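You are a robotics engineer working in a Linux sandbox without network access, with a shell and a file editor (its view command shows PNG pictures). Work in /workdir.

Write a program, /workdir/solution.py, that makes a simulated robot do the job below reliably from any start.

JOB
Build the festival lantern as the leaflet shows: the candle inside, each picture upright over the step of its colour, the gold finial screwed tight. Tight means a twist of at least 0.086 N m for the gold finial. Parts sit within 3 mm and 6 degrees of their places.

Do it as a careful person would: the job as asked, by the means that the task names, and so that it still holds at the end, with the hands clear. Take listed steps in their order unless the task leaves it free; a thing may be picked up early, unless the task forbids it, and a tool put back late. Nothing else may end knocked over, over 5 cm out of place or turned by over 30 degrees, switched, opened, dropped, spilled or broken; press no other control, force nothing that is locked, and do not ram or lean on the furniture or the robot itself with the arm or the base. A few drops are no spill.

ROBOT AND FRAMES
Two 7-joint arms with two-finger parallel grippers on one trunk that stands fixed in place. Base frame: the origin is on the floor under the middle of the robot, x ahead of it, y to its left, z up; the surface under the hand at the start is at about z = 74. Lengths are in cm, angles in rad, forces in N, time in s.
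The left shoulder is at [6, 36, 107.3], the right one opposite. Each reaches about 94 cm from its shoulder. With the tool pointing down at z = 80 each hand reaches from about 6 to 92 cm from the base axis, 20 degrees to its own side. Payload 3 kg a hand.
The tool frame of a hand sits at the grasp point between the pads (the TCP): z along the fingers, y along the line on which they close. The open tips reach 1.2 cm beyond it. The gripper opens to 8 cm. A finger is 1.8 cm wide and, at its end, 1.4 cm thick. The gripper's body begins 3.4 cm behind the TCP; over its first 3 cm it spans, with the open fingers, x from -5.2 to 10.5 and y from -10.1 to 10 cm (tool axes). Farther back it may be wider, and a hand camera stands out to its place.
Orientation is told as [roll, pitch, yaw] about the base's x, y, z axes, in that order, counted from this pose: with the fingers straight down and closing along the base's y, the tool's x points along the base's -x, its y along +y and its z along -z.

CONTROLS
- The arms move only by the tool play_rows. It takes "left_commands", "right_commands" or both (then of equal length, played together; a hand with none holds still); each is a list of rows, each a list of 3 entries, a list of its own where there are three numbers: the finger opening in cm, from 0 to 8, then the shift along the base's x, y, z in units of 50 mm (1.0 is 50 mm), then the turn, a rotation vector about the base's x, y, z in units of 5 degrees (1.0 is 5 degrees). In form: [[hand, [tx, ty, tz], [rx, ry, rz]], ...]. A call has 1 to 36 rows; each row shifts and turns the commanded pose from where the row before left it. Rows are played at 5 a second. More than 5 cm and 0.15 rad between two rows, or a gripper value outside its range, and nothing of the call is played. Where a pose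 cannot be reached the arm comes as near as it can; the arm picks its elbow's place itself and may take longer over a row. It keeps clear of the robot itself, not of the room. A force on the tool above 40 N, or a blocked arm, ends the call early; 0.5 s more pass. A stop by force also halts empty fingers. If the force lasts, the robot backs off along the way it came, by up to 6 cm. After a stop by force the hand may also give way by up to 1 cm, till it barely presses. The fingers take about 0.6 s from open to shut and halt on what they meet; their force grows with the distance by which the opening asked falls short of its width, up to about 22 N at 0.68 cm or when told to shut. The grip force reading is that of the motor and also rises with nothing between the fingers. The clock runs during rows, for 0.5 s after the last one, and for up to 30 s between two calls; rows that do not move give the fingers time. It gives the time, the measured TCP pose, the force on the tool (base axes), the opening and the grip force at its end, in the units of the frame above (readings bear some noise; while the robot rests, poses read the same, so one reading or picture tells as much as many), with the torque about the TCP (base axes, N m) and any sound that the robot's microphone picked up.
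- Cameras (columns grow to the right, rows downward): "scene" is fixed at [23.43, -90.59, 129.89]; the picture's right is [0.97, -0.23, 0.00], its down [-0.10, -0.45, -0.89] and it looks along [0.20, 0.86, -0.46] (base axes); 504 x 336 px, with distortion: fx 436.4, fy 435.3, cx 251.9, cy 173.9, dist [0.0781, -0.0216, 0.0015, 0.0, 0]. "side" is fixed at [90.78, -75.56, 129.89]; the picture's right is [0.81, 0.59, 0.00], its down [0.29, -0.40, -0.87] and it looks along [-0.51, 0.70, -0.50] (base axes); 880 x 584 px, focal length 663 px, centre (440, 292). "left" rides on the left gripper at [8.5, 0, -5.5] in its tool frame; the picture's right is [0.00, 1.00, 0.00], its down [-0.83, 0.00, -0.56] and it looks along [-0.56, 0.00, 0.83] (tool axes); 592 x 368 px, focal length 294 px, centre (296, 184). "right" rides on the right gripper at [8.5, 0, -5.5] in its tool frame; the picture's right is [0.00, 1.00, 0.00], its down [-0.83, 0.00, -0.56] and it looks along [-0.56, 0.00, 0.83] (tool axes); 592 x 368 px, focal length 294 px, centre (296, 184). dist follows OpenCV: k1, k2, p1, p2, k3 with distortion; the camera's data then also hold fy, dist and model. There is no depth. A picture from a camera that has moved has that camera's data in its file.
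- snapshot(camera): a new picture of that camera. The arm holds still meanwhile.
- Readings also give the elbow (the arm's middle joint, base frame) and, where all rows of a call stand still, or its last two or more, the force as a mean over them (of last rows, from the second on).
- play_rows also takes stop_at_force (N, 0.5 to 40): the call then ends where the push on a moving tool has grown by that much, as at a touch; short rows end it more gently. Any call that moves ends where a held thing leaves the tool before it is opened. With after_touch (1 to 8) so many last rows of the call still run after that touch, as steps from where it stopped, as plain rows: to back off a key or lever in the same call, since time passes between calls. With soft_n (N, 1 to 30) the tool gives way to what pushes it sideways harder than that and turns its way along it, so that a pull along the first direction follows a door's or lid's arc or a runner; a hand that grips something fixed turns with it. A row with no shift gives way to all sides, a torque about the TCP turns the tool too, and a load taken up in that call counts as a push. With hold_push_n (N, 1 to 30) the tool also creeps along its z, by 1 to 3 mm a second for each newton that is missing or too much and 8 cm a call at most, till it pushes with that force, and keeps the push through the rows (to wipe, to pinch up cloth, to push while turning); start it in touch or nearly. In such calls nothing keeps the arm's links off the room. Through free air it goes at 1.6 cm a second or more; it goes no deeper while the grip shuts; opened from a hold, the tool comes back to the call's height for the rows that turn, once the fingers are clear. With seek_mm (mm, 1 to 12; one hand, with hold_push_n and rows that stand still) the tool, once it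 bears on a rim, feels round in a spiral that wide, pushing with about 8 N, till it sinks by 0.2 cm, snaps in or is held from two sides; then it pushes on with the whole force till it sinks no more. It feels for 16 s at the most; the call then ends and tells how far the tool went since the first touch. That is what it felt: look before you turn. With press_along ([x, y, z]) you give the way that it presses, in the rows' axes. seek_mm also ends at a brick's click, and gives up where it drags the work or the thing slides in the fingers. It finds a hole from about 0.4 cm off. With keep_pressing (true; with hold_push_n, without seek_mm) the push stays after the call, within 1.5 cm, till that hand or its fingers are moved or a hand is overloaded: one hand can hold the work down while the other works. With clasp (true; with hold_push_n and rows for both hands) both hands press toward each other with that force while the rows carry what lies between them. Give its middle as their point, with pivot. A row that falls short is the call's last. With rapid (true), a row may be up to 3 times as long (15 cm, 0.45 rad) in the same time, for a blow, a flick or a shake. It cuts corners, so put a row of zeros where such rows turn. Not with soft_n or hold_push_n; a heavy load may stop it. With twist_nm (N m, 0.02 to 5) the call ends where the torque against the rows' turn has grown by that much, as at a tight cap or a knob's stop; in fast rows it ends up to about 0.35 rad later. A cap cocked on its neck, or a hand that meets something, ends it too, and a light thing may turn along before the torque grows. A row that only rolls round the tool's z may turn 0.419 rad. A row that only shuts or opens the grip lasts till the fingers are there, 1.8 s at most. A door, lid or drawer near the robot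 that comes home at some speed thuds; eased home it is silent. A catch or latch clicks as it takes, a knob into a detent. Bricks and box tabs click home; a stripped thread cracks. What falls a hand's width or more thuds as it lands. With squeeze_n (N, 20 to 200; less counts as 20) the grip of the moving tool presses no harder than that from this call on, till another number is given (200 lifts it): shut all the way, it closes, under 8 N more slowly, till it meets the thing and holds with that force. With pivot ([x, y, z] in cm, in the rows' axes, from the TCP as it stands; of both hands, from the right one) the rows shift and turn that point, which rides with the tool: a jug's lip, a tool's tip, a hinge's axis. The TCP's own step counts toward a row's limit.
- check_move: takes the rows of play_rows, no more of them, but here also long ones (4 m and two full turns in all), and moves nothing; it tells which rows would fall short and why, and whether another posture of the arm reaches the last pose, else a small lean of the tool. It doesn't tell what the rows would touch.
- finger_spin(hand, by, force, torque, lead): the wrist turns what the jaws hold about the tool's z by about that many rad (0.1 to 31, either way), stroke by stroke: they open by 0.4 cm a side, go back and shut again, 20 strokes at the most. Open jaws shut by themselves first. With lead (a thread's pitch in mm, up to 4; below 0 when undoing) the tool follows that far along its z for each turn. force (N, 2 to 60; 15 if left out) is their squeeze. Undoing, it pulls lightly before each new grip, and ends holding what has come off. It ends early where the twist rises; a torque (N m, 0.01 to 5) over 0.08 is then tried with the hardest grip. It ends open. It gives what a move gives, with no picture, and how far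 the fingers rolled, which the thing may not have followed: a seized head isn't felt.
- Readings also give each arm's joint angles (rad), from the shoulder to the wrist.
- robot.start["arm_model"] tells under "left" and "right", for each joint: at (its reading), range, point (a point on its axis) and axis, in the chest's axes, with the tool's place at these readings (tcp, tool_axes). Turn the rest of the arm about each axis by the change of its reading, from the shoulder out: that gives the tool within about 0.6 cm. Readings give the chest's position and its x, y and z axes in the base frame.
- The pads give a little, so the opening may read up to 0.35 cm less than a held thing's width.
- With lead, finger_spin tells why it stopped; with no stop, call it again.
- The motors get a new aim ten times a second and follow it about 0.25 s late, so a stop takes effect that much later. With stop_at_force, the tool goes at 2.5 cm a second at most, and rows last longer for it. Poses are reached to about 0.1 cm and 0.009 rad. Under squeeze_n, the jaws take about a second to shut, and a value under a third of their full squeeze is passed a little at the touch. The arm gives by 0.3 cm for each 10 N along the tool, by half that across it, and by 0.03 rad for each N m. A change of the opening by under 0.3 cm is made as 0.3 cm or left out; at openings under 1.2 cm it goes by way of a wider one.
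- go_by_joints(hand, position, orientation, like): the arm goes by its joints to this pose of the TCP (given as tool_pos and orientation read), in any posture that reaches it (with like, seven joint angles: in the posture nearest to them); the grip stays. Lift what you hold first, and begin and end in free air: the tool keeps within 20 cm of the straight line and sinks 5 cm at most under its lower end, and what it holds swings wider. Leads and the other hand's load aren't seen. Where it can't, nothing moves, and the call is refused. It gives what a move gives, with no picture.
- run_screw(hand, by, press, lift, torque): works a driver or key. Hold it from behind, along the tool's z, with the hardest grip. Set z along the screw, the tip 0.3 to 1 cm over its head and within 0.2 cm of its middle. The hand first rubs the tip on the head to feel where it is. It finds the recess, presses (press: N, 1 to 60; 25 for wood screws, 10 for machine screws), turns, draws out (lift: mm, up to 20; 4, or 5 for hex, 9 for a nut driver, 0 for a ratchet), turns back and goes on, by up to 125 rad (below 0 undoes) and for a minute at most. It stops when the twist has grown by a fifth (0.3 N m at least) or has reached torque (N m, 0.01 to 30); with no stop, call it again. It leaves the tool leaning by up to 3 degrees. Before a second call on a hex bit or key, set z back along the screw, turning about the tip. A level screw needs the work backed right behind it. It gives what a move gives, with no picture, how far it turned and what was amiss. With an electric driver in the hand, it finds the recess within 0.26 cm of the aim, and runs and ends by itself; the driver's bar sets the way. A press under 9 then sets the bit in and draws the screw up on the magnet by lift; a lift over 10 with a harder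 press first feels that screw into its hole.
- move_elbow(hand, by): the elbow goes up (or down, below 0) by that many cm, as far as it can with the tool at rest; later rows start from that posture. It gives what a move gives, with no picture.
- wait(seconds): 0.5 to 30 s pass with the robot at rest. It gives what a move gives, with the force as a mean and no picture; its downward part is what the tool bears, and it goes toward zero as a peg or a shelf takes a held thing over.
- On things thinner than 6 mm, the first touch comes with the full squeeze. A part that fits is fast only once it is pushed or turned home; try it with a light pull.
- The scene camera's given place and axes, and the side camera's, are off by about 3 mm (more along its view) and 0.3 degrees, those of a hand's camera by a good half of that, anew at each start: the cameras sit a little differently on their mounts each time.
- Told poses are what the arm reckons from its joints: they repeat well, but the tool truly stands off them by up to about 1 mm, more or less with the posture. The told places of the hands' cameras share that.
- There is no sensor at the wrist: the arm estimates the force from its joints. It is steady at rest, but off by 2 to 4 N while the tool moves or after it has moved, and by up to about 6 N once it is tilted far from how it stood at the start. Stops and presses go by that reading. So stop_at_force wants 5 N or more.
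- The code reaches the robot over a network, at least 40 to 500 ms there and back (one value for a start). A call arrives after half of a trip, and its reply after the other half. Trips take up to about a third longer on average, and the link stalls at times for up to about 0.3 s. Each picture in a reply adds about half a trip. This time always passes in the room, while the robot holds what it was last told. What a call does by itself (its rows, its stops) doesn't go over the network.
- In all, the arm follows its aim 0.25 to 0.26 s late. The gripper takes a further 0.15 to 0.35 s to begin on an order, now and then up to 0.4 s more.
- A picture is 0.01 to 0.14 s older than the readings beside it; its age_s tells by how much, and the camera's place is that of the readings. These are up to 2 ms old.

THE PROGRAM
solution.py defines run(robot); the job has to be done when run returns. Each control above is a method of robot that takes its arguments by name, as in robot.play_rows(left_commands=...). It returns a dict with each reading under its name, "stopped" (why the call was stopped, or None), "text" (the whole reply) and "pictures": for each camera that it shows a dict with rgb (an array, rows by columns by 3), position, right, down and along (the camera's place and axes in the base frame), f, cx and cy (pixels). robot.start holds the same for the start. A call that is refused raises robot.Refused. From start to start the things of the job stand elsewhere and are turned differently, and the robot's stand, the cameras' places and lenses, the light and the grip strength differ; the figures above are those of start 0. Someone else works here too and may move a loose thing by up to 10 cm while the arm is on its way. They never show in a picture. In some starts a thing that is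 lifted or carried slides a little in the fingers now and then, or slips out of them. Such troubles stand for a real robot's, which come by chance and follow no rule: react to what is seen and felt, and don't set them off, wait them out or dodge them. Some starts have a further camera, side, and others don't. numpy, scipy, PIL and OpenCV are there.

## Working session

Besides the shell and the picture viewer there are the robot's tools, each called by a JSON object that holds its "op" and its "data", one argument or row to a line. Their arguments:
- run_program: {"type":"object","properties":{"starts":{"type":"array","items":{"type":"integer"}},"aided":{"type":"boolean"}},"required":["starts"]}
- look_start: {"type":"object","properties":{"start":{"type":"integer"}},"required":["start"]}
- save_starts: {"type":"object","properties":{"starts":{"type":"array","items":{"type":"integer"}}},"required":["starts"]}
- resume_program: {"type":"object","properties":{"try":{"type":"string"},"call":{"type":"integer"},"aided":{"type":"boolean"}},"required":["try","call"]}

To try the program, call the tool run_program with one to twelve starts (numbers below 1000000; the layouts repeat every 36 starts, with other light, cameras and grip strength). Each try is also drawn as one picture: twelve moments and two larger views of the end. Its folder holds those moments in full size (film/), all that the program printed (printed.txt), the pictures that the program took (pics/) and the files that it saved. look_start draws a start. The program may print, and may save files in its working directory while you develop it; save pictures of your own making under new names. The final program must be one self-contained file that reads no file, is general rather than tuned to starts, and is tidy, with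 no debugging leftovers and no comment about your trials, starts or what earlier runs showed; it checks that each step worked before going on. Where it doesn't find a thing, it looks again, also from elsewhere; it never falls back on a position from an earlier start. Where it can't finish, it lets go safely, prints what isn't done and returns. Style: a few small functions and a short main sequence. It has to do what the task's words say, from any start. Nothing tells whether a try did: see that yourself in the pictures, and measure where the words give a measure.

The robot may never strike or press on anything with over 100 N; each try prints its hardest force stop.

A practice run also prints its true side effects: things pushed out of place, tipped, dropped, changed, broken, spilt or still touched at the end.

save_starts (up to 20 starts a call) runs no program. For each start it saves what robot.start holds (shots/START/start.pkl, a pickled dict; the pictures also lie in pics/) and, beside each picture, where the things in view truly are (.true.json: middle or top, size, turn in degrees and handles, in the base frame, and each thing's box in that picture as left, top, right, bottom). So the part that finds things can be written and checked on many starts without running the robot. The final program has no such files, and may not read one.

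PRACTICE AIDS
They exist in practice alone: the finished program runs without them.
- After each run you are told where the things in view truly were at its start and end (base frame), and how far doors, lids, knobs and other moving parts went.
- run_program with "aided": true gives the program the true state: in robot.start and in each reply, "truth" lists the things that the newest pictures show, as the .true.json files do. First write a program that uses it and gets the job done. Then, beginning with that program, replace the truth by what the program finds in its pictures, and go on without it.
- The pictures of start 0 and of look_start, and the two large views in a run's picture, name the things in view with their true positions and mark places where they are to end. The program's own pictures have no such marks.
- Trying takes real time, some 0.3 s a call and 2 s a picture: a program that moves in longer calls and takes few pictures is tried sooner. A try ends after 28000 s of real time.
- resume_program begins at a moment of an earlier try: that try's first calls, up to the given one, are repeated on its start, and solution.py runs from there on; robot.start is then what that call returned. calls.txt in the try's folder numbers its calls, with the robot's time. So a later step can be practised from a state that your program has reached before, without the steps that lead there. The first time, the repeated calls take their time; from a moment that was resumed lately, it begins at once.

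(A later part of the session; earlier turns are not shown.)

```bash
cd /workdir && sed -n 401,800p src/4_job.py
```

```text
        if part.home is not None and (part.pose is None or norm((part.pose - seat)[:2, 3]) < 3):
            arm, tool = self.viewpoint(part, seat)
            with suppress(Setback):
                self.confirm(arm, part, tool)
        return part.seated

    # ------------------------------------------------------------ taking things

    def plan(self, part, ways):
        """Chooses an arm, a grasp and one of its goals, if any will do, and turns the part's frame to suit the grasp."""
        room, options = self.room(part), []

        def effort(arm, place, grasp, rise):
            tool = place @ grasp
            tools = tool, backed(tool, 4), backed(tool, 8), up(5) @ tool, up(rise) @ tool
            return room.effort(arm, tools, part.span(grasp) + 2)

        for k, (grasp, goals, cost) in sorted(enumerate(ways), key=lambda entry: entry[1][2]):
            if sum(option[0] < cost + 5 for option in options) > 20:
                break
            for arm in self.arms:
                takes = [(take, turn) for turn in variants(part) if (take := effort(arm, part.pose @ turn, grasp, 12)) < np.inf]
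                gives = [(effort(arm, goal, grasp, part.depth + 3), goal) for goal in goals if takes]
                options += [(take + give + cost + 2 * self.tried[part, arm, k], arm, k, turn, goal)
                            for (take, turn), (give, goal) in product(takes, gives) if give < np.inf]
        for _, arm, k, turn, goal in sorted(options, key=lambda option: option[0])[:20]:
            grasp = ways[k][0]
            take, give = part.pose @ turn @ grasp, goal @ grasp
            self.park(but=arm)
            if arm.can_follow(*self.route(arm, backed(take, 7)), take, up(12) @ take, up(part.depth + 3) @ give, give):
                self.tried[part, arm, k] += 1
                part.pose = part.pose @ turn
                return arm, grasp, goal
        return None

    def enclose(self, arm, part, grasp):
        """Goes down round the part, makes sure that it is still there and centres the fingers on it."""
        self.reach(arm, backed(part.pose @ grasp, 6))
        arm.grip(part.span(grasp) + 2)
        tool = arm.tool()
        for attempt in range(4):
            arm.move(part.pose @ grasp, start=tool, step=0.4, stop_at_force=10)
            view = arm.look()
            tool = view.tool
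            fit(part, [view], self.scene(), FIRM)
            if outline_match(part, [view], self.scene())[0] < 0.5:
                break
            tidy_pose(part)
            if (abs((inv(tool) @ part.pose @ grasp)[:3, 3]) < (0.2, 0.06 + 0.04 * attempt, 0.2)).all():
                return
        self.let_go(arm, part, grasp)
        raise Setback(f'the fingers do not get round the {part.name}')

    def pick(self, arm, part, grasp):
        self.enclose(arm, part, grasp)
        self.lift(arm, part, grasp)

    def lift(self, arm, part, grasp):
        """Shuts the fingers, makes sure that they have the part and nothing else, and raises it a little."""
        arm.grip(0)
        arm.pinch, span = arm.read('finger_gap'), part.span(grasp)
        if not max((0.3 if part.lies() else 0.6) * span - 0.1, 0.1) < arm.pinch < 1.1 * span + 0.2:
            self.let_go(arm, part, grasp)
            raise Setback(f'the fingers missed the {part.name}')
        arm.load, arm.source, arm.grasp, arm.hold = part, part.pose, grasp, inv(grasp)
        part.seated, part.home = False, part.pose if part.home is None else part.home
        arm.move(up(2) @ arm.tool(), step=0.7)
        self.measure_hold(arm)

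    def let_go(self, arm, part, grasp):
        arm.load = None
        arm.grip(part.span(grasp) + 2)
        arm.move(backed(arm.tool(), 6), step=1.5)

    def measure_hold(self, arm):
        """Takes a picture and finds in it how the part sits in the fingers."""
        view, part = arm.look(), arm.load
        part.pose = view.tool @ arm.hold
        fit(part, [view], self.scene(), GRIPPED, OUTLINE + CREASES + DETAIL, view.tool @ inv(arm.grasp), arm.grasp)
        arm.hold = inv(view.tool) @ part.pose
        return view

    # ------------------------------------------------------------ putting things

    def line_up(self, arm, turn):
        """Brings the held part right over its seat."""
        part = arm.load
        rise = up(part.depth + HOVER)
        aside = pose((0, -4 if part.thin else 0, 0.4))  # clear of the step of its colour
        self.reach(arm, rise @ self.seat_of(part) @ aside @ turn @ inv(arm.hold))
        view = self.measure_hold(arm)
        for attempt in range(8):
            part.pose = view.tool @ arm.hold
            if attempt < 3:
                self.measure_lantern([view], part)
            goal = rise @ self.seat_of(part) @ turn
            if part.turns == ROUND:
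                goal = goal @ spin(lean_and_yaw(inv(goal) @ part.pose)[1])
            shift, angle = (goal - part.pose)[:3, 3], apart(goal, part.pose)[1]
            if abs(shift[:2]).max() < 0.045 + 0.01 * attempt and angle < 0.012 and abs(shift[2]) < 0.2:
                return view.tool, pose(shift) @ view.tool
            arm.move((goal @ inv(part.pose) if angle > 0.007 else pose(shift)) @ view.tool, start=view.tool, step=0.5)
            view = arm.look()
        raise Setback(f'the {part.name} cannot be lined up')

    def find_grooves(self, arm, start, above):
        """Starts a panel between its posts and sways it, so that a post that rides on its edge drops on."""
        entered = up(-HOVER - 2) @ above
        if arm.move(entered, start=start, step=0.25, stop_at_force=8):
            arm.move(*(entered @ pose((0, y, 0)) for y in (0.3, -0.3, 0)), start=entered, step=0.07, stop_at_force=8)
        return arm.look().tool

    def lower(self, arm, start, end):
        """Goes down to the end pose or till something bears, and gives how much of the way is left."""
        if start[2, 3] - end[2, 3] > 4:
            if not arm.move(up(2) @ end, start=start, step=0.3, stop_at_force=8):
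                return arm.tool()[2, 3] - end[2, 3]
            start = arm.look().tool
        arm.move(up(-0.1) @ end, start=start, step=0.15, stop_at_force=8)
        return arm.tool()[2, 3] - end[2, 3]

    def insert(self, arm, turn):
        part = arm.load
        for _ in range(4):
            start, above = self.line_up(arm, turn)
            if part.thin:
                start = self.find_grooves(arm, start, above)
            end = up(part.slide + part.thread - HOVER - part.depth) @ above
            if self.lower(arm, start, end) < 0.45 and part.snug:
                arm.press()
            if arm.tool()[2, 3] - end[2, 3] < 0.3:
                return
            arm.move(above, step=0.5)
        raise Setback(f'the {part.name} does not go in')

    def check_seated(self, arm, part):
        part.pose = self.seat_of(part)
        part.seated = self.sits(part, [arm.look()])
        if not part.seated:
            self.confirm(arm, part, arm.tool())

    def set_down(self, arm, place):
        """Stands the held part at a place, feeling for the slot if that is in a rack, and lets go."""
        part = arm.load
        self.reach(arm, up(2.5) @ place @ inv(arm.hold))
        self.measure_hold(arm)
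        for aside in (0, 0.12, -0.12, 0.24, -0.24, 0):
            end = place @ inv(arm.hold) @ pose((0, aside, 0))
            arm.move(up(1.8) @ end, step=0.5)
            if self.lower(arm, arm.look().tool, end) < 0.5 or not part.racked:
                break
        part.pose = arm.tool() @ arm.hold
        self.let_go(arm, part, arm.grasp)

    # ------------------------------------------------------------ parts that have gone astray

    def best_levering(self, panel, place, room, rims=range(4)):
        """Gives the cost, arm, rim and side of the easiest way to lever up a panel that lies at this place."""
        options = [(np.inf, None, None, None)]
        for rim, side in product(rims, (0, np.pi)):
            path = levering(panel, place, room, rim, side)
            for arm in self.arms if path else ():
                cost = max(room.effort(arm, [up(0.5) @ tool, up(4) @ tool], gap) for gap, tool in [*path[::6], path[-1]])
                options.append((cost + 6 * min(rim, 4 - rim), arm, rim, side))
        return min(options, key=lambda option: option[0])

    def lever_up(self, arm, panel, rim, side):
        """Takes up a lying panel, and stands it in a slot on the rim that it was swung about."""
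        path = levering(panel, panel.pose, self.room(panel), rim, side)
        (widest, last), hinge, _, length = path[0], *hinge_of(panel, rim)
        ahead = (panel.pose @ hinge)[:3, 1] * (1, 1, 0)
        arm.opening = widest
        self.reach(arm, pose(0.6 * ahead) @ up(3) @ last)
        arm.move(pose(0.6 * ahead) @ last, start=arm.look().tool, step=0.2, stop_at_force=10)
        last, rows = arm.look().tool, []
        for gap, tool in path[1:]:
            tool, arm.opening = pose(0.15 * (gap - widest) * ahead) @ up(-0.3) @ tool, gap * (gap > 1.2)
            rows, last = rows + arm.rows([last, tool], 0.5) + arm.rows([tool, tool], 1), tool
        arm.play(rows)
        grasp = hinge @ pose((0, length + 1.2 - BITE, THICKNESS / 2)) @ roll(-QUARTER) @ spin(side) @ DOWN
        self.lift(arm, panel, grasp)
        stance = panel.resting(roll(QUARTER) @ inv(hinge), 0)
        goals = [slot @ turn @ stance for slot in self.free_slots(panel) for turn in variants(panel)]
        room = self.room(panel)
        self.set_down(arm, min(goals, key=lambda goal: room.effort(arm, [goal @ grasp], 2.3) + upset_cost(goal),
                               default=arm.source))

    def obstruction(self, panel, track):
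        """Rates how far a panel whose face slides along a track runs into things, most of all those that must not yield."""
        cost, half = 0, (panel.shape.high - panel.shape.middle)[::2]
        for thing in (self.board, *self.scene()):
            points = put(thing.pose, thing.shape.wire)
            points = points[abs(points[:, 2] - BOARD - 0.9) < 0.8]
            if thing is not panel:
                depth = np.array([(half - abs(put(inv(face), points)[:, :2])).min(1) for face in track])
                loose = thing in self.parts and not (thing.seated or thing.racked)
                cost += (3 if loose else 40) * depth[:, depth[0] < 0].max(initial=0)
        return cost

    def tracks_to_brink(self, panel, room):
        """Gives the best ways for a lying panel's face to slide to where it can be levered up, each with a cost."""
        face, tracks = face_of(panel), []
        start = pose(panel.middle()) @ spin(lean_and_yaw(panel.pose @ face)[1])
        for goal, rim in brinks(self.board, panel):
            end = up((start - goal @ face)[2, 3]) @ goal @ face
            distance, angle = apart(start, end)
            if distance < 30 and angle < 2.4 and np.isfinite(cost := self.best_levering(panel, goal, room, [rim])[0]):
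                for bend in ((0.5, 0.5, 0), (0.1, 0.9, 0), (0.9, 0.1, 0)):
                    track = between([start, pose((start - end)[:3, 3] * bend) @ end, end], 1.5)
                    tracks.append((cost + distance / 2 + 3 * angle + self.obstruction(panel, track), track))
        return sorted(tracks, key=lambda entry: entry[0])[:12]

    def drag_to_brink(self, panel):
        """Slides a lying panel under the fingertips toward the board's edge, as far as the hand has room."""
        room, options = self.room(panel), []
        holds = [pose((x, y, 1.6)) @ spin(k * np.pi / 6) @ DOWN for x, y, k in product((-2.7, 0, 2.7), (-3.5, 0, 3.5), range(12))]
        for (cost, track), arm, hold in product(self.tracks_to_brink(panel, room), self.arms, holds):
            tools = [face @ hold for face in track]
            efforts = list(takewhile(lambda effort: effort < 18, (room.effort(arm, [tool], 3) for tool in tools)))
            left = len(tools) - len(efforts) + 3 * (room.floor(tools[-1][:3, 3]) < BOARD)
            if len(efforts) >= min(4, len(tools)):
                cost += max(efforts) + norm(hold[:2, 3]) + 8 * np.sqrt(left) + 5 * self.tried[panel, arm, hold.tobytes()]
                options.append((cost, arm, hold, tools[:len(efforts)]))
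        if not options or abs(panel.pose[2, 1]) < 0.8 or panel.corners()[:, 2].max() < BOARD:
            raise Setback(f'the {panel.name} lies so that it cannot be taken')
        _, arm, hold, tools = min(options, key=lambda option: option[0])
        self.tried[panel, arm, hold.tobytes()] += 1
        arm.opening = 3
        self.reach(arm, up(2.5) @ tools[0])
        arm.drag(*tools)
        panel.pose = tools[-1] @ inv(face_of(panel) @ hold)

    def take_up(self, panel):
        cost, arm, rim, side = self.best_levering(panel, panel.pose, self.room(panel))
        self.tried[panel, 'lever'] += 1
        if np.isfinite(cost) and self.tried[panel, 'lever'] % 3:
            self.lever_up(arm, panel, rim, side)
        else:
            self.drag_to_brink(panel)

    def shift(self, part):
        """Brings a part that no hand can take straight to its seat to where it stands upright, or at least free."""
        if part.thin:
            ways = ways_to_rack(part, self.free_slots(part))
        else:
            spots = self.free_spots(part)
            ways = (ways_upright if part.lies() else ways_to)(part, spots)
            ways += ways_aside(part, spots) if part.lies() or part.turns == ROUND else []
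        if plan := self.plan(part, ways):
            arm, grasp, goal = plan
            if self.locate(arm, part, backed(part.pose @ grasp, 7)):
                self.pick(arm, part, grasp)
                self.set_down(arm, goal)
                if part.name == 'post' and part.pose[2, 2] < -0.5:
                    part.pose = part.pose @ part.ends[1]
        elif part.thin:
            self.take_up(part)
        else:
            raise Setback(f'no hand can take the {part.name}')

    # ------------------------------------------------------------ the steps

    def take_back(self, part):
        """Returns a part to where it came from, as what it rests on has to be fitted anew."""
        plan = self.plan(part, ways_to(part, [part.home]))
        if not plan:
            raise Setback(f'no hand can take the {part.name} out again')
        arm, grasp, goal = plan
        self.locate(arm, part, backed(part.pose @ grasp, 7))
        self.pick(arm, part, grasp)
        arm.move(up(part.depth) @ arm.tool(), step=0.7)
        self.set_down(arm, goal)

    def approach(self, part):
        """Plans how to fit a part and brings the hand over it; gives the arm, the grasp and the turn in the seat."""
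        for _ in range(8):
            if part.home is not None or tilt_of(part.pose) > 0.15:
                self.inspect(part)
            seat = up(part.slide + 0.5) @ self.seat_of(part)
            plan = not part.lies() and self.plan(part, ways_to(part, [seat]))
            if not plan:
                self.shift(part)
                continue
            arm, grasp, goal = plan
            if part.covers:
                self.travel(arm, up(part.depth + HOVER) @ goal @ grasp)
                self.measure_lantern([arm.look()], part)
            if self.locate(arm, part, backed(part.pose @ grasp, 7)):
                return arm, grasp, inv(seat) @ goal
        raise Setback(f'the {part.name} cannot be brought to stand free')

    def install(self, part):
        self.tried[part] += 1
        if self.fell_home(part):
            return
        if part.pose is None:
            raise Setback(f'the {part.name} is not to be seen')
        arm, grasp, turn = self.approach(part)
        self.pick(arm, part, grasp)
        self.insert(arm, turn)
        self.let_go(arm, part, grasp)
        self.check_seated(arm, part)

    def tighten(self, finial):
        """Screws the finial down till the twist rises, and makes sure that it has come home."""
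        arm, grasp = min(product(self.arms, (turn @ grasp_of(finial, 0) for turn in variants(finial))),
                         key=lambda option: option[0].strain(finial.pose @ option[1]))
        self.confirm(arm, finial, backed(finial.pose @ grasp, 5))
        tidy_pose(finial)
        self.enclose(arm, finial, up(-0.1) @ grasp)
        stopped = None
        for _ in range(5):
            stopped = stopped or arm.screw(TWIST)
        self.let_go(arm, finial, grasp)
        if 'twist' not in (stopped or ''):
            raise Setback('the finial does not get tight')
        self.confirm(arm, finial, arm.tool())
        if (finial.pose - self.seat_of(finial))[2, 3] > 0.35:
            raise Setback('the finial has not come home')
        self.tight = True

    def free_hands(self):
        for arm in self.arms:
            if arm.load:
                self.set_down(arm, arm.source)

    def carry_on(self):
        """Takes stock, and does in the leaflet's order what is still to do."""
        self.free_hands()
        for _ in LOOKOUTS:
            self.survey()
            if all(part.pose is not None for part in self.parts):
                break
        for part in reversed(self.parts):
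            if part.seated and not all(other.seated for other in part.rests_on):
                self.take_back(part)
        while due := self.due():
            self.install(due[0])
        self.tighten(self.parts[-1])

    def attempt(self, step):
        """Runs a step and tells whether it went through."""
        try:
            step()
        except (Setback, self.robot.Refused) as setback:
            print(f'Setback: {setback}.')
            return False
        return True

    def get_ready(self):
        for arm in self.arms:
            arm.calibrate()
            arm.move(at_height(arm.tool(), 110))

    def report(self):
        missing = [f'the {part.name} is not in its place' for part in self.parts if not part.seated]
        if missing or not self.tight:
            print('Not done:', '; '.join([*missing, 'the finial is not screwed tight']) + '.')
        else:
            print('The lantern is built and the finial is tight.')


def run(robot):
    job = Job(robot)
    job.attempt(job.get_ready)
    for _ in range(TRIES):
        if job.attempt(job.carry_on):
            break
    job.attempt(job.free_hands)
    job.attempt(job.park)
    job.report()
```

```bash
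cd /workdir && cat mk.sh res.sh dev/dbg.py dev/t_b.py dev/t_run.py dev/lg.sh dev/ed.py; tail -5 solution.py
```

```text
cat src/[1-4]*.py dev/dbg.py ${1:-dev/t_run.py} > solution.py
sh lib.sh
# res.sh run ckpt [tail]: builds a dev program that resumes from a checkpoint
sh lib.sh
cat src/[1-4]*.py dev/dbg.py > solution.py
python - "$1" "$2" >> solution.py <<'PY'
import sys,glob,base64,pickle
f=sorted(glob.glob(f'runs/{sys.argv[1]}*'))[0]+f'/ck{int(sys.argv[2]):04d}.pkl'
print(f"_CK={base64.b64encode(open(f,'rb').read())!r}")
print(f"_AM={base64.b64encode(pickle.dumps(pickle.load(open('shots/0/start.pkl','rb'))['arm_model']))!r}")
PY
cat dev/hd.py ${3:-dev/t_res.py} >> solution.py


# ---- development only
import pickle as _pk, time as _tm, functools as _ft
np.set_printoptions(precision=3,suppress=True,linewidth=200)
_N=[0]; _pic=[0]
import builtins as _bi
def print(*a,**k):
    with open('log.txt','a') as f: _bi.print(*a,file=f)
    if not str(a[0]).startswith(('   [','[','===')): _bi.print(*a)
class _Rob:
    def __init__(s,r): s._r=r; s.start=r.start; s.Refused=r.Refused
    def __getattr__(s,n):
        f=getattr(s._r,n)
        def g(**k):
            r=f(**k); _N[0]+=1
            if n=='check_move' and 'short' in r['text']: print(f'   [{_N[0]}] check:',r['text'][:150])
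            if r.get('stopped'): print(f'   [{_N[0]}] STOP',r['stopped'][:90],[(r.get(h+'_wrist_force'),r.get(h+'_tool_pos')) for h in('left','right') if h+'_commands' in k],r.get('sound'))
            if n=='go_by_joints': print(f'   [{_N[0]}] swing',k['hand'],r[k['hand']+'_elbow'],'moved',round(norm(np.array(k['position'])-r[k['hand']+'_tool_pos']),2))
            if n=='finger_spin' or 'twist_nm' in k or 'seek_mm' in k: print(f'[{_N[0]}]',n,r.get('stopped'),r.get('fingers rolled'),r.get('strokes'),[r.get(k['hand']+x) for x in('_tool_pos','_wrist_force')] if 'hand' in k else '')
            return r
        return g
def _tw(T): return np.r_[T[:3,3],turn_of(T)]
_fit=fit; _insearch=[0]; _shots={}
def fit(part,views,scene,spread,*a,**k):
    p0=part.pose; _fit(part,views,scene,spread,*a,**k)
    if _insearch[0]: return
    m,n=outline_match(part,views,scene); e=misses(views,[nearest_edges(v,part,scene,DETAIL[-1]) for v in views],part.pose)
    print(f'   [{_N[0]}] fit {part.name}{" (held)" if np.array_equal(spread,GRIPPED) else ""} d={_tw(inv(p0)@part.pose)} out={m:.2f}/{n} det={(abs(e)<.5).mean() if len(e) else 0:.2f}/{len(e)}'+_true(part))
    _keep(part,views,scene,p0)
def _keep(part,views,scene,p0):
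    if part.name in('lantern','board'): return
    _shots.setdefault(_N[0],[]).append(dict(name=part.name,i=([_job.plinth]+_job.parts).index(part),before=p0,after=part.pose,poses=[p.pose for p in [_job.plinth]+_job.parts],views=[v.n for v in views],corr=[inv(v.told)@v.camera for v in views]))
_search=search
def search(part,views,scene,*a,**k):
    _insearch[0]=1; p0=part.pose; s=_search(part,views,scene,*a,**k); _insearch[0]=0
    print(f'   [{_N[0]}] search {part.name} {s:.2f} at {part.middle()} tilt {np.degrees(tilt_of(part.pose)):.1f} yaw {np.degrees(lean_and_yaw(part.pose)[1]):.1f}'+_true(part)); _keep(part,views,scene,p0); return s
_truth=[None]
def _true(part):
    th=_truth[0]
    if not th: return ''
    if isinstance(th,dict): th=th.get('things',[])
    key={'top frame':'frame'}.get(part.name,part.name).replace(' panel',' picture')
    c=[t for t in th if key in t['name'] and 'centre' in t]
    if not c: return ''
    t=min(c,key=lambda t:norm(np.array(t['centre'])-part.middle()))
    return f" | err {(part.middle()-t['centre']).round(2)} yaw {np.degrees(wrap(lean_and_yaw(part.pose)[1]-np.radians(t['yaw']),QUARTER)):.1f} tilt {np.degrees(tilt_of(part.pose)):.1f}/{t['tilt']}"
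_look=Arm.look; _views={}
def _look2(s):
    r=s.robot.snapshot(camera=s.side); p=r['pictures'][s.side]; v=View(p,float(s.read('finger_gap')),s.correction); v.n=_N[0]; p=dict(p,truth=r.get('truth')); _truth[0]=r.get('truth')
    _pk.dump((p,float(s.read('finger_gap'))),open(f'v{v.n:04d}.pkl','wb')); return v
Arm.look=_look2
def _log(cls,name,show):
    f=getattr(cls,name,None)
    if f is None: return
    def g(s,*a,**k):
        try: r=f(s,*a,**k)
        except Setback as e: print(f'[{_N[0]}] {name} SETBACK {e}'); raise
        t=show(s,r,*a)
        if t: print(f'[{_N[0]}] {name}',t)
        return r
    setattr(cls,name,g)
def _desc(a,T): c=a.coordinates(T); return f'{c[:3].round(1)} lean {np.degrees(norm(c[3:6])):.0f} yaw {np.degrees(c[6]):.0f} strain {a.strain(T):.1f}'
_log(Job,'plan',lambda s,r,p,g,*a:f'{p.name}: none' if not r else f'{p.name}: {r[0].side} take {_desc(r[0],p.pose@r[1])} give {_desc(r[0],r[2]@r[1])}')
def _elb(a):
    c=np.cross(a.wrist(a.tool())-a.shoulder,(0,0,1)); return (a.read('elbow')-a.shoulder)@c/norm(c)
_cross=Job.cross
def _cross2(s,a,g):
    _cross(s,a,g); d=apart(a.tool(),g)
    if d[0]>0.4 or d[1]>0.03 or abs(_elb(a))>6: print(f'   [{_N[0]}] cross {a.side} short {d[0]:.2f} {d[1]:.2f} elbow {_elb(a):.1f} {a.read("elbow")} at {_desc(a,a.tool())}')
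Job.cross=_cross2
def _posts():
    th=_truth[0] or []
    if isinstance(th,dict): th=th.get('things',[])
    return [t['tilt'] for t in th if 'post' in t['name']]
_log(Job,'find_grooves',lambda s,r,*a:f'posts {_posts()}')
_log(Arm,'calibrate',lambda a,r:f'{_tw(a.correction)}')
_log(Job,'pick',lambda s,r,a,*x:f"gap {a.read('finger_gap')} force {a.read('grip_force')}")
_log(Job,'line_up',lambda s,r,a,t:f"off {_tw(inv(s.seat_of(a.load)@t)@a.load.pose)} f {a.read('wrist_force')}")
_log(Job,'lower',lambda s,r,a,*x:f"left {r:.2f} f {a.read('wrist_force')} posts {_posts()}")
_log(Job,'check_seated',lambda s,r,a,p:f"{p.name} {_tw(inv(s.plinth.pose@p.seat)@p.pose)}")
_log(Job,'confirm',lambda s,r,a,p,h:f'{p.name} {_tw(inv(s.seat_of(p))@p.pose)}')
_log(Job,'fell_home',lambda s,r,p:r and p.name)
_log(Job,'set_down',lambda s,r,a,p:'done')
_log(Job,'shift',lambda s,r,p:_ckpt('shifted '+p.name))
_log(Job,'inspect',lambda s,r,p:f"{p.name} at {p.middle()} tilt {np.degrees(tilt_of(p.pose)):.0f} slope {np.degrees(np.arccos(abs(p.pose[2,1]))):.0f} board {_tw(s.board.pose)}"+_true(p))
_log(Job,'lever_up',lambda s,r,a,p,rim,side:f'{a.side} rim {rim}')
_log(Job,'lift',lambda s,r,a,p,g:f"gap {a.read('finger_gap')}" if p.lies() else '')
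_log(Job,'drag_to_brink',lambda s,r,p:f'to {put(inv(s.board.pose),p.middle())}')
_log(Job,'tighten',lambda s,r,p:f'tight {_tw(inv(s.seat_of(p))@p.pose)}')
_log(Job,'survey',lambda s,r:_ckpt('survey'))
_log(Job,'install',lambda s,r,p:_ckpt(p.name))
def _ckpt(tag):
    _pk.dump(dict(n=_N[0],poses=[(p.pose,p.seated,p.home) for p in [_job.plinth]+_job.parts],board=_job.board.pose,corr=[a.correction for a in _job.arms],op=[a.opening for a in _job.arms]),open(f'ck{_N[0]:04d}.pkl','wb')); print(f'=== checkpoint {_N[0]} {tag}')
    _pk.dump(_shots,open('shots.pkl','wb'))
def _load(job,f):
    c=_pk.load(open(f,'rb')); _N[0]=c['n']; job.board.pose=c.get('board')
    for p,(a,b,st) in zip([job.plinth]+job.parts,c['poses']): p.pose,p.seated,p.home=a,b,st
    for a,x,o in zip(job.arms,c['corr'],c['op']): a.correction,a.opening=x,o
_init=Job.__init__
def _init2(s,robot):
    global _job; _job=s; _init(s,robot)
Job.__init__=_init2
_catch=Exception
def _guard(f):
    import traceback
    try: f()
    except _catch as e: print('CRASH',repr(e)[:200],[(t.name,t.lineno) for t in traceback.extract_tb(e.__traceback__)][-4:])
    finally: _pk.dump(_shots,open('shots.pkl','wb'))
# drops each panel once on its way, and lets the job recover; ends before the frame
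def _dropper(job,most=4,seed=0):
    class Done(Exception): pass
    install,insert=job.install,job.insert; dropped=set(p for p in job.parts if p.home is not None and not p.seated); fails=Counter()
    def inst(part):
        if part.covers or (part.thin and part not in dropped and len(dropped)>=most): raise Done
        try: install(part); print(f'=== installed {part.name}') if part.thin else 0
        except Setback: fails[part]+=1; print(f'=== gave up {part.name}') if fails[part]==4 else 0; raise
    def ins(arm,turn):
        part=arm.load
        if part.thin and part not in dropped:
            dropped.add(part); fails[part]-=1; rnd=np.random.default_rng(seed+len(dropped)+int(abs(job.plinth.pose[0,3])*100))
            rows=arm.rows([arm.tool(),*job.route(arm,up(part.depth+HOVER)@job.seat_of(part)@pose((0,-4,.4))@turn@inv(arm.hold))],3)
            k=min(int(rnd.integers(2,9)),len(rows)-2); arm.load=None
            arm.play(rows[:k-1]+[[1.5,*r[1:]] for r in rows[k-1:k+2]]); arm.grip(0); part.pose=arm.tool()@arm.hold; print(f'=== drop {part.name} call {_N[0]} row {k}',arm.read('tool_pos')); _ckpt('dropped')
            raise Setback('dropped')
        insert(arm,turn)
    def due():
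        loose=[p for p in job.parts if not p.seated and fails[p]<4]
        return sorted((p for p in loose if p.step==loose[0].step),key=lambda p:job.tried[p]//2)
    job.install,job.insert,job.due=inst,ins,due
    def go():
        with suppress(Done):
            for _ in range(24):
                if job.attempt(job.carry_on): break
        job.attempt(job.park)
    _guard(go)
def run(robot):
    job=Job(_Rob(robot)); job.get_ready(); _dropper(job)
_run=run
def run(robot):
    _guard(lambda:(_run(_Rob(robot)),print('cpu',round(_tm.process_time()))))
# lg.sh run from to: the gist of a log
python - "$@" <<'P'
import sys,re,glob
f=sorted(glob.glob(f'runs/{sys.argv[1]}'))[0]+'/log.txt'; a,b=int(sys.argv[2]),int(sys.argv[3]); n=0
for l in open(f):
    m=re.match(r'\s*(?:\[|=== checkpoint )(\d+)',l); n=int(m[1]) if m else n
    if not a<=n<=b or re.search(r'\] fit |swing|install SETBACK|shift SETBACK|^Setback|search (lantern|top|large|small|finial)|line_up off|find_grooves|checkpoint \d+ survey',l): continue
    m=re.search(r'search .* err \[(.*?)\] yaw (\S+) tilt ([\d.]+)/(\d+)',l)
    if m and max(abs(float(x)) for x in m[1].split())<.35 and abs(float(m[3])-float(m[4]))<2.5 and (len(sys.argv)<5 or sys.argv[4] not in l): continue
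    l=re.sub(r'(\d\.\d)\d+',r'\1',re.sub(r' +',' ',l.strip())).replace(' panel','').replace('the force on the tool changed by as much as was asked; the','').replace('stopped in ','')
    print(re.sub(r' board \[.*?\]| posts \[.*?\]','',l)[:170])
P
def sub(f,a,b):
    f={'g':'src/1_geometry.py','v':'src/2_vision.py','a':'src/3_arm.py','j':'src/4_job.py','d':'dev/dbg.py'}.get(f,f)
    s=open(f).read(); assert s.count(a)==1,(s.count(a),a); open(f,'w').write(s.replace(a,b))
def func(f,name,new):
    import re
    f={'g':'src/1_geometry.py','v':'src/2_vision.py','a':'src/3_arm.py','j':'src/4_job.py','d':'dev/dbg.py'}.get(f,f)
    L=open(f).read().split('\n'); i=[k for k,l in enumerate(L) if re.match(rf'\s*def {name}\(',l)]; assert len(i)==1,(name,i); i=i[0]
    ind=len(L[i])-len(L[i].lstrip()); j=i+1
    while j<len(L) and (not L[j].strip() or len(L[j])-len(L[j].lstrip())>ind): j+=1
    while not L[j-1].strip(): j-=1
    L[i:j]=new.strip('\n').split('\n') if new.strip() else []
    open(f,'w').write('\n'.join(L))
                except Setback as e: print('=== pivot failed',e); job.inspect(panel)
            else: break
            job.set_down(arm,min((s@t@panel.resting(pitch(q*QUARTER),0) for s in job.free_slots(panel) for t in variants(panel) for q in range(4)),key=lambda g:arm.strain(g@arm.grasp)))
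          except Setback as e: print('=== setback',e); break
    _guard(go)
```

{"op": "run_program", "data": {
  "starts": [4,8,2],
  "aided": true
}}

```text
start 4: the program ran to its end; ended at 50 s after 28 calls; force stops 0; side effects: la cub is still touched; picture: runs/049_start4/film.png
truly, at the start (base frame, cm): lantern plinth middle [54.1, -6.0, 76.4], turned -90.0 degrees; battery candle middle [28.9, -2.7, 77.1], turned 39.0 degrees; lantern post middle [38.9, 26.4, 81.4], turned -90.0 degrees; lantern post middle [38.9, 20.4, 81.4], turned -90.0 degrees; lantern post middle [39.0, 14.4, 81.4], turned -90.0 degrees; lantern post middle [39.0, 8.4, 81.4], turned -90.0 degrees; yellow picture panel middle [38.2, -22.1, 80.4], turned 0.0 degrees; blue picture panel middle [38.2, -27.7, 80.4], turned 0.0 degrees; orange picture panel middle [38.3, -33.3, 80.4], turned 0.0 degrees; purple picture panel middle [38.3, -38.9, 80.4], turned 0.0 degrees; top frame middle [57.4, 14.4, 79.3], turned -84.0 degrees; large roof middle [56.0, -29.9, 76.7], turned 145.0 degrees; small roof middle [57.9, 29.1, 76.6], turned -14.0 degrees; gold finial middle [31.6, -15.2, 76.8], turned 144.0 degrees; green craft board middle [48.1, -6.0, 75.3], turned -90.0 degrees; lantern leaflet middle [84.2, 17.3, 87.3], turned -110.0 degrees
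truly, at the end (base frame, cm): lantern plinth middle [54.1, -6.0, 76.4], turned -90.0 degrees; battery candle middle [28.9, -2.7, 77.1], turned 39.0 degrees; lantern post middle [38.9, 26.4, 81.4], turned -90.0 degrees; lantern post middle [38.9, 20.4, 81.4], turned -90.0 degrees; lantern post middle [39.0, 14.4, 81.4], turned -90.0 degrees; lantern post middle [39.0, 8.4, 81.4], turned -90.0 degrees; yellow picture panel middle [38.2, -22.1, 80.4], turned 0.0 degrees; blue picture panel middle [38.2, -27.7, 80.4], turned 0.0 degrees; orange picture panel middle [38.3, -33.3, 80.4], turned 0.0 degrees; purple picture panel middle [70.0, -28.4, 86.4], turned 88.0 degrees; top frame middle [57.4, 14.4, 79.3], turned -84.0 degrees; large roof middle [56.0, -29.9, 76.7], turned 145.0 degrees; small roof middle [57.9, 29.1, 76.6], turned -14.0 degrees; gold finial middle [31.6, -15.2, 76.8], turned 144.0 degrees; yellow t-shirt middle [66.6, -56.1, 75.2], its own corners (two of the hem, then the upper outer ends) [[54.1, -49.0, 74.2], [55.4, -48.7, 75.2], [64.2, -57.2, 75.6], [64.7, -58.8, 74.5]], the middle of its top edge [56.9, -63.3, 74.9], 25% lying open; green craft board middle [48.1, -6.0, 75.3], turned -90.0 degrees

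start 8: the program ran to its end; ended at 218 s after 128 calls; force stops 0; side effects: none; picture: runs/049_start8/film.png
truly, at the start (base frame, cm): lantern plinth middle [69.7, -4.2, 76.4], turned 70.0 degrees; battery candle middle [44.8, -1.4, 77.8], turned 93.0 degrees; lantern post middle [53.7, 29.7, 81.4], turned -92.0 degrees; lantern post middle [53.5, 23.7, 81.4], turned -92.0 degrees; lantern post middle [53.3, 17.7, 81.4], turned -92.0 degrees; lantern post middle [53.1, 11.7, 81.4], turned -92.0 degrees; yellow picture panel middle [51.2, -18.8, 80.4], turned -2.0 degrees; blue picture panel middle [51.0, -24.4, 80.4], turned -2.0 degrees; orange picture panel middle [50.9, -30.0, 80.4], turned -2.0 degrees; purple picture panel middle [50.7, -35.6, 80.4], turned -2.0 degrees; top frame middle [70.7, 14.5, 79.3], turned -92.0 degrees; large roof middle [71.8, -29.3, 76.7], turned 71.0 degrees; small roof middle [62.5, 30.4, 76.6], turned -118.0 degrees; gold finial middle [47.4, 5.4, 76.8], turned 84.0 degrees; green craft board middle [61.7, -3.1, 75.3], turned -92.0 degrees; lantern leaflet middle [93.4, 24.9, 87.3], turned -88.0 degrees
truly, at the end (base frame, cm): lantern plinth middle [69.7, -4.2, 76.4], turned 70.0 degrees; battery candle middle [44.8, -1.3, 77.8], turned 93.0 degrees; lantern post middle [53.7, 29.7, 81.4], turned -92.0 degrees; lantern post middle [53.5, 23.7, 81.4], turned -92.0 degrees; lantern post middle [53.3, 17.7, 81.4], turned -92.0 degrees; lantern post middle [53.1, 11.7, 81.4], turned -92.0 degrees; yellow picture panel middle [51.2, -18.7, 80.4], turned -2.0 degrees; blue picture panel middle [51.0, -24.3, 80.4], turned -2.0 degrees; orange picture panel middle [50.9, -29.9, 80.4], turned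 -2.0 degrees; purple picture panel middle [62.8, -45.4, 74.1], turned -2.0 degrees; top frame middle [70.7, 14.5, 79.3], turned -92.0 degrees; large roof middle [71.8, -29.2, 76.7], turned 71.0 degrees; small roof middle [62.5, 30.5, 76.6], turned -118.0 degrees; gold finial middle [47.4, 5.4, 76.8], turned 84.0 degrees; yellow t-shirt middle [81.6, -51.1, 75.2], its own corners (two of the hem, then the upper outer ends) [[69.1, -44.0, 74.2], [70.4, -43.7, 75.2], [79.2, -52.2, 75.6], [79.7, -53.7, 74.5]], the middle of its top edge [71.9, -58.3, 74.9], 25% lying open; green craft board middle [61.7, -3.0, 75.3], turned -92.0 degrees

start 2: the program ran to its end; ended at 184 s after 125 calls; force stops 0; side effects: none; picture: runs/049_start2/film.png
truly, at the start (base frame, cm): lantern plinth middle [64.8, -4.6, 76.4], turned 107.0 degrees; battery candle middle [46.9, 0.1, 77.8], turned -51.0 degrees; lantern post middle [52.6, 31.9, 81.4], turned -89.0 degrees; lantern post middle [52.7, 25.9, 81.4], turned -89.0 degrees; lantern post middle [52.8, 19.9, 81.4], turned -89.0 degrees; lantern post middle [52.9, 13.9, 81.4], turned -89.0 degrees; yellow picture panel middle [52.3, -16.6, 80.4], turned 1.0 degrees; blue picture panel middle [52.4, -22.2, 80.4], turned 1.0 degrees; orange picture panel middle [52.5, -27.8, 80.4], turned 1.0 degrees; purple picture panel middle [52.5, -33.4, 80.4], turned 1.0 degrees; top frame middle [66.8, 15.5, 79.3], turned -179.0 degrees; large roof middle [72.8, -30.7, 76.7], turned -108.0 degrees; small roof middle [73.1, 37.6, 76.5], turned 33.0 degrees; gold finial middle [43.9, -28.7, 76.2], turned 138.0 degrees; green craft board middle [62.1, -0.4, 75.3], turned -89.0 degrees; lantern leaflet middle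 [97.5, 22.4, 87.3], turned -78.0 degrees
truly, at the end (base frame, cm): lantern plinth middle [64.9, -4.5, 76.4], turned 107.0 degrees; battery candle middle [46.9, 0.2, 77.8], turned -50.0 degrees; lantern post middle [52.6, 32.1, 81.4], turned -89.0 degrees; lantern post middle [52.7, 26.1, 81.4], turned -89.0 degrees; lantern post middle [52.8, 20.0, 81.4], turned -89.0 degrees; lantern post middle [52.9, 14.0, 81.4], turned -89.0 degrees; yellow picture panel middle [52.4, -16.5, 80.4], turned 1.0 degrees; blue picture panel middle [52.5, -22.1, 80.4], turned 1.0 degrees; orange picture panel middle [52.5, -27.7, 80.4], turned 1.0 degrees; purple picture panel middle [65.0, -42.5, 74.1], turned 1.0 degrees; top frame middle [66.8, 15.7, 79.3], turned -179.0 degrees; large roof middle [72.9, -30.6, 76.7], turned -108.0 degrees; small roof middle [73.1, 37.7, 76.5], turned 33.0 degrees; gold finial middle [44.0, -28.6, 76.2], turned 139.0 degrees; yellow t-shirt middle [81.6, -51.1, 75.2], its own corners (two of the hem, then the upper outer ends) [[69.6, -44.0, 74.2], [70.4, -43.7, 75.1], [79.2, -52.2, 75.6], [79.7, -53.7, 74.5]], the middle of its top edge [71.8, -58.2, 74.9], 25% lying open; green craft board middle [62.1, -0.3, 75.3], turned -89.0 degrees
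```

```bash
cd /workdir && for s in 4 8 2; do echo "## $s"; grep -v "fit \|search \|swing" runs/049_start$s/log.txt | cut -c1-230; done
```

```text
## 4
[1] calibrate [ 0.147 -0.09  -0.111  0.     0.     0.   ]
[3] calibrate [0.033 0.    0.219 0.    0.    0.   ]
=== checkpoint 14 survey
[15] plan purple panel: right take [ 38.3 -39.   84. ] lean 8 yaw 0 strain 0.4 give [ 38.3 -39.   84. ] lean 8 yaw 0 strain 0.4
[26] pick gap 0.3 force 21.1
   [28] cross right short 8.06 0.06 elbow 0.1 [ 38.3 -31.6 109. ] at [ 72.2 -28.3  89.4] lean 37 yaw 90 strain 22.9
=== setback the right arm falls short of its aim
## 8
[1] calibrate [0.102 0.057 0.333 0.    0.    0.   ]
[3] calibrate [ 0.117 -0.102  0.033  0.     0.     0.   ]
=== checkpoint 14 survey
[15] plan purple panel: right take [ 50.7 -35.5  83.8] lean 0 yaw -2 strain 0.1 give [ 50.7 -35.5  83.8] lean 0 yaw -2 strain 0.1
[26] pick gap 0.3 force 33.9
[35] inspect purple panel at [ 60.094 -47.309  74.35 ] tilt 90 slope 0 board [61.749 -2.75  75.062  0.003 -0.001 -0.039] | err [-0.11  0.09  0.25] yaw -0.3 tilt 89.9/90
   [38] STOP stopped in row 14 (right hand): the force on the tool changed by as much as was asked; the [([-0.6, -0.9, 1.5], [57.38, -50.8, 75.19])] None
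[40] corner down [([60.2, -47.4, 74.1], 90, -1.0)] tcp [ 57.38 -50.79  75.19] f [-0.7 -0.6  1.6] gap 8.0
[42] corner shut [([62.8, -45.4, 74.1], 90, -2.0)] tcp [ 57.35 -50.8   75.2 ] f [-0.4 -0.9  0.3] gap 0.0
[44] corner lifted [([62.8, -45.4, 74.1], 90, -2.0)] tcp [ 57.34 -50.79  77.3 ] f [-0.9 -0.2 -0.1] gap 0.0
[50] inspect purple panel at [ 62.641 -45.222  74.341] tilt 90 slope 0 board [61.415 -2.678 75.088  0.    -0.002 -0.027] | err [-0.16  0.18  0.24] yaw 0.5 tilt 90.0/90
   [53] STOP stopped in row 12 (right hand): the force on the tool changed by as much as was asked; the [([0.5, -0.3, 0.6], [62.61, -47.3, 75.49])] None
[54] down [([62.8, -45.4, 74.1], 90, -2.0)] tcp [ 62.61 -47.3   75.49] f [ 0.5 -0.3  0.6] gap 7.98
   [57] STOP stopped in row 5 (right hand): the force on the tool changed by as much as was asked; the  [([0.3, -1.8, 0.9], [62.7, -46.58, 75.55])] None
[58] pushed [([62.8, -45.3, 74.2], 90, -2.0)] tcp [ 62.7  -46.58  75.55] f [ 0.3 -1.8  0.9] gap 8.0
[61] phase1 [([62.8, -45.3, 74.1], 90, -2.0)] tcp [ 62.67 -43.44  80.59] f [ 0.5 -1.1  0.3] gap 7.98
   [0] off plan [-0.035  2.368  0.046]
[64] key (0.8, 0.4, 0.8, 6) [([62.8, -45.3, 74.1], 90, -2.0)] tcp [ 62.74 -44.72  83.18] f [-0.4 -0.8  0.6] gap 6.17
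[66] key (1.17, 0.4, 1.7, 3) [([62.8, -45.3, 74.1], 90, -2.0)] tcp [ 62.79 -42.47  83.82] f [ 0.1 -2.6 -0.8] gap 3.02
[68] key (1.17, 0.4, 3, 3) [([62.8, -45.3, 74.1], 90, -2.0)] tcp [ 62.78 -42.06  82.66] f [-0.7 -2.1  1.9] gap 3.02
[72] lift SETBACK the fingers missed the purple panel
=== pivot failed the fingers missed the purple panel
[76] inspect purple panel at [ 62.658 -45.23   74.318] tilt 90 slope 0 board [61.388 -2.794 75.11  -0.002 -0.002 -0.026] | err [-0.14  0.07  0.22] yaw 0.4 tilt 90.0/90
   [79] STOP stopped in row 13 (right hand): the force on the tool changed by as much as was asked; the [([-0.5, -0.4, 1.2], [62.61, -47.29, 75.52])] None
[80] down [([62.8, -45.3, 74.1], 90, -2.0)] tcp [ 62.61 -47.29  75.52] f [-0.5 -0.4  1.2] gap 7.96
   [83] STOP stopped in row 5 (right hand): the force on the tool changed by as much as was asked; the  [([-0.7, -2.5, 0.6], [62.68, -46.59, 75.55])] None
[84] pushed [([62.8, -45.3, 74.2], 90, -2.0)] tcp [ 62.68 -46.59  75.55] f [-0.7 -2.5  0.6] gap 7.98
[87] phase1 [([62.8, -45.3, 74.1], 90, -2.0)] tcp [ 62.68 -43.14  80.66] f [-0.1 -1.7 -1.2] gap 7.96
   [0] off plan [ 0.     2.615 -0.024]
[90] key (0.8, 0.4, 0.8, 6) [([62.8, -45.3, 74.1], 90, -2.0)] tcp [ 62.7  -44.73  83.2 ] f [ 0.7 -1.2 -0.4] gap 6.16
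[92] key (1.17, 0.4, 1.7, 3) [([62.8, -45.3, 74.1], 90, -2.0)] tcp [ 62.73 -42.55  83.93] f [-0.5 -3.2  0.1] gap 3.04
[94] key (1.17, 0.4, 3, 3) [([62.8, -45.3, 74.1], 90, -2.0)] tcp [ 62.73 -42.04  82.71] f [-0.6 -1.1  1.5] gap 3.04
[98] lift SETBACK the fingers missed the purple panel
=== pivot failed the fingers missed the purple panel
[102] inspect purple panel at [ 62.693 -45.183  74.32 ] tilt 90 slope 0 board [61.449 -2.776 75.114 -0.002 -0.001 -0.026] | err [-0.11  0.12  0.22] yaw 0.5 tilt 90.1/90
   [105] STOP stopped in row 11 (right hand): the force on the tool changed by as much as was asked; the [([-0.7, -0.8, 0.6], [62.6, -47.26, 75.48])] None
[106] down [([62.8, -45.3, 74.1], 90, -2.0)] tcp [ 62.6  -47.26  75.48] f [-0.7 -0.8  0.6] gap 8.0
   [109] STOP stopped in row 6 (right hand): the force on the tool changed by as much as was asked; the  [([-1.5, -2.0, -0.4], [62.62, -46.53, 75.54])] None
[110] pushed [([62.8, -45.3, 74.2], 90, -2.0)] tcp [ 62.62 -46.53  75.54] f [-1.5 -2.  -0.4] gap 8.0
[113] phase1 [([62.8, -45.4, 74.1], 90, -2.0)] tcp [ 62.59 -44.85  80.68] f [ 0.6 -1.2 -1. ] gap 8.0
   [0] off plan [-0.014  0.872  0.033]
[116] key (0.8, 0.4, 0.8, 6) [([62.8, -45.4, 74.1], 90, -2.0)] tcp [ 62.71 -44.55  83.14] f [-1.4 -1.9  0.2] gap 5.9
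[118] key (1.17, 0.4, 1.7, 3) [([62.8, -45.4, 74.1], 90, -2.0)] tcp [ 62.74 -42.4   83.87] f [-1.  -3.3  0.3] gap 3.03
[120] key (1.17, 0.4, 3, 3) [([62.8, -45.4, 74.1], 90, -2.0)] tcp [ 62.78 -41.89  82.7 ] f [ 0.  -1.5  1. ] gap 3.03
[124] lift SETBACK the fingers missed the purple panel
=== pivot failed the fingers missed the purple panel
[128] inspect purple panel at [ 62.688 -45.232  74.287] tilt 90 slope 0 board [61.371 -2.774 75.122 -0.003 -0.002 -0.025] | err [-0.11  0.17  0.19] yaw 0.4 tilt 90.1/90
## 2
[1] calibrate [-0.063  0.012 -0.237  0.     0.     0.   ]
[3] calibrate [-0.045  0.117  0.354  0.     0.     0.   ]
=== checkpoint 14 survey
[15] plan purple panel: right take [ 52.7 -33.3  83.7] lean 0 yaw 0 strain 0.1 give [ 52.7 -33.3  83.7] lean 0 yaw 0 strain 0.1
[26] pick gap 0.3 force 32.6
[35] inspect purple panel at [ 62.743 -43.981  74.226] tilt 90 slope 0 board [62.188 -0.193 75.222 -0.     0.001  0.016] | err [0.14 0.12 0.13] yaw -0.2 tilt 90.2/90
   [38] STOP stopped in row 14 (right hand): the force on the tool changed by as much as was asked; the [([0.0, -0.1, -1.3], [60.12, -47.57, 75.22])] None
[40] corner down [([62.6, -44.1, 74.1], 90, 0.0)] tcp [ 60.03 -47.49  75.22] f [ 0.5 -0.1 -1.1] gap 8.0
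   [41] STOP stopped in row 6 (right hand): the held thing left the tool; the commanded pose is now the [([-0.1, -1.0, -1.8], [60.01, -48.14, 75.25])] None
[42] corner shut [([65.2, -42.5, 74.2], 90, 1.0)] tcp [ 60.01 -48.14  75.25] f [-0.1 -1.  -1.8] gap 0.0
[44] corner lifted [([65.1, -42.6, 74.1], 90, 1.0)] tcp [ 60.01 -48.09  77.23] f [ 1.8  0.5 -2. ] gap 0.0
[50] inspect purple panel at [ 65.248 -42.399  74.135] tilt 91 slope 1 board [62.278 -0.115 75.224 -0.     0.001  0.014] | err [0.15 0.2  0.04] yaw -0.3 tilt 91.0/90
   [52] STOP stopped in row 12 (right hand): the force on the tool changed by as much as was asked; the [([0.8, 0.4, -0.5], [65.31, -44.56, 75.55])] None
[53] down [([65.1, -42.6, 74.1], 90, 1.0)] tcp [ 65.31 -44.56  75.55] f [ 0.8  0.4 -0.5] gap 8.0
   [56] STOP stopped in row 6 (right hand): the force on the tool changed by as much as was asked; the  [([0.8, -0.7, -0.8], [65.35, -43.8, 75.62])] None
[57] pushed [([65.2, -42.5, 74.2], 90, 1.0)] tcp [ 65.35 -43.8   75.62] f [ 0.8 -0.7 -0.8] gap 8.0
[60] phase1 [([65.1, -42.6, 74.1], 90, 1.0)] tcp [ 65.23 -38.77  80.69] f [ 1.5 -0.8 -1.7] gap 8.0
   [0] off plan [-0.1    4.187  0.007]
[63] key (0.8, 0.4, 0.8, 6) [([65.1, -42.6, 74.1], 90, 1.0)] tcp [ 65.3  -41.87  83.24] f [ 0.6 -0.4 -2.4] gap 5.98
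[65] key (1.17, 0.4, 1.7, 3) [([65.1, -42.6, 74.1], 90, 1.0)] tcp [ 65.34 -39.68  83.9 ] f [ 0.5  0.  -0.3] gap 2.96
[67] key (1.17, 0.4, 3, 3) [([65.1, -42.6, 74.1], 90, 1.0)] tcp [ 65.27 -39.17  82.72] f [ 0.5 -0.3 -2.3] gap 2.96
[71] lift SETBACK the fingers missed the purple panel
=== pivot failed the fingers missed the purple panel
[75] inspect purple panel at [ 65.171 -42.431  74.22 ] tilt 91 slope 1 board [62.179 -0.117 75.23  -0.001  0.001  0.017] | err [0.07 0.17 0.12] yaw -0.6 tilt 90.8/90
   [77] STOP stopped in row 13 (right hand): the force on the tool changed by as much as was asked; the [([0.3, 0.4, -1.2], [65.23, -44.55, 75.5])] None
[78] down [([65.1, -42.6, 74.1], 90, 1.0)] tcp [ 65.23 -44.55  75.5 ] f [ 0.3  0.4 -1.2] gap 7.96
   [81] STOP stopped in row 5 (right hand): the force on the tool changed by as much as was asked; the  [([2.2, -1.0, -0.6], [65.28, -43.79, 75.55])] None
[82] pushed [([65.1, -42.5, 74.2], 90, 1.0)] tcp [ 65.28 -43.79  75.55] f [ 2.2 -1.  -0.6] gap 7.98
[85] phase1 [([65.0, -42.5, 74.1], 90, 0.0)] tcp [ 65.24 -39.19  80.66] f [-0.4 -0.5 -1.6] gap 7.96
   [0] off plan [-0.049  3.741  0.022]
[88] key (0.8, 0.4, 0.8, 6) [([65.0, -42.5, 74.1], 90, 0.0)] tcp [ 65.26 -41.95  83.14] f [ 0.2  0.2 -1.2] gap 6.16
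[90] key (1.17, 0.4, 1.7, 3) [([65.0, -42.5, 74.1], 90, 0.0)] tcp [ 65.24 -39.74  83.87] f [ 0.8 -1.  -1.8] gap 2.96
[92] key (1.17, 0.4, 3, 3) [([65.0, -42.5, 74.1], 90, 0.0)] tcp [ 65.28 -39.24  82.67] f [ 1.1  0.2 -1.4] gap 2.96
[96] lift SETBACK the fingers missed the purple panel
=== pivot failed the fingers missed the purple panel
[100] inspect purple panel at [ 65.164 -42.409  74.087] tilt 91 slope 1 board [62.304 -0.119 75.208  0.001  0.001  0.013] | err [ 0.16  0.09 -0.01] yaw 0.2 tilt 90.8/90
   [102] STOP stopped in row 13 (right hand): the force on the tool changed by as much as was asked; the [([1.5, -0.5, -1.4], [65.23, -44.49, 75.52])] None
[103] down [([65.0, -42.5, 74.1], 90, 0.0)] tcp [ 65.23 -44.49  75.52] f [ 1.5 -0.5 -1.4] gap 8.0
   [106] STOP stopped in row 6 (right hand): the force on the tool changed by as much as was asked; the  [([1.0, -0.9, -1.0], [65.28, -43.78, 75.58])] None
[107] pushed [([65.1, -42.5, 74.2], 90, 1.0)] tcp [ 65.28 -43.78  75.58] f [ 1.  -0.9 -1. ] gap 8.0
[110] phase1 [([65.0, -42.5, 74.1], 90, 1.0)] tcp [ 65.17 -39.63  80.67] f [ 0.8 -0.7 -1.6] gap 8.0
   [0] off plan [-0.074  3.279  0.026]
[113] key (0.8, 0.4, 0.8, 6) [([65.0, -42.5, 74.1], 90, 1.0)] tcp [ 65.28 -41.86  83.16] f [ 0.2 -0.6 -1. ] gap 5.9
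[115] key (1.17, 0.4, 1.7, 3) [([65.0, -42.5, 74.1], 90, 1.0)] tcp [ 65.29 -39.68  83.87] f [ 0.6 -0.3 -1. ] gap 2.98
[117] key (1.17, 0.4, 3, 3) [([65.0, -42.5, 74.1], 90, 1.0)] tcp [ 65.3  -39.16  82.73] f [ 0.  -1.3  0. ] gap 2.98
[121] lift SETBACK the fingers missed the purple panel
=== pivot failed the fingers missed the purple panel
[125] inspect purple panel at [ 65.113 -42.404  74.22 ] tilt 91 slope 1 board [62.298 -0.04  75.205  0.001  0.     0.013] | err [0.11 0.1  0.12] yaw -0.8 tilt 90.7/90
```

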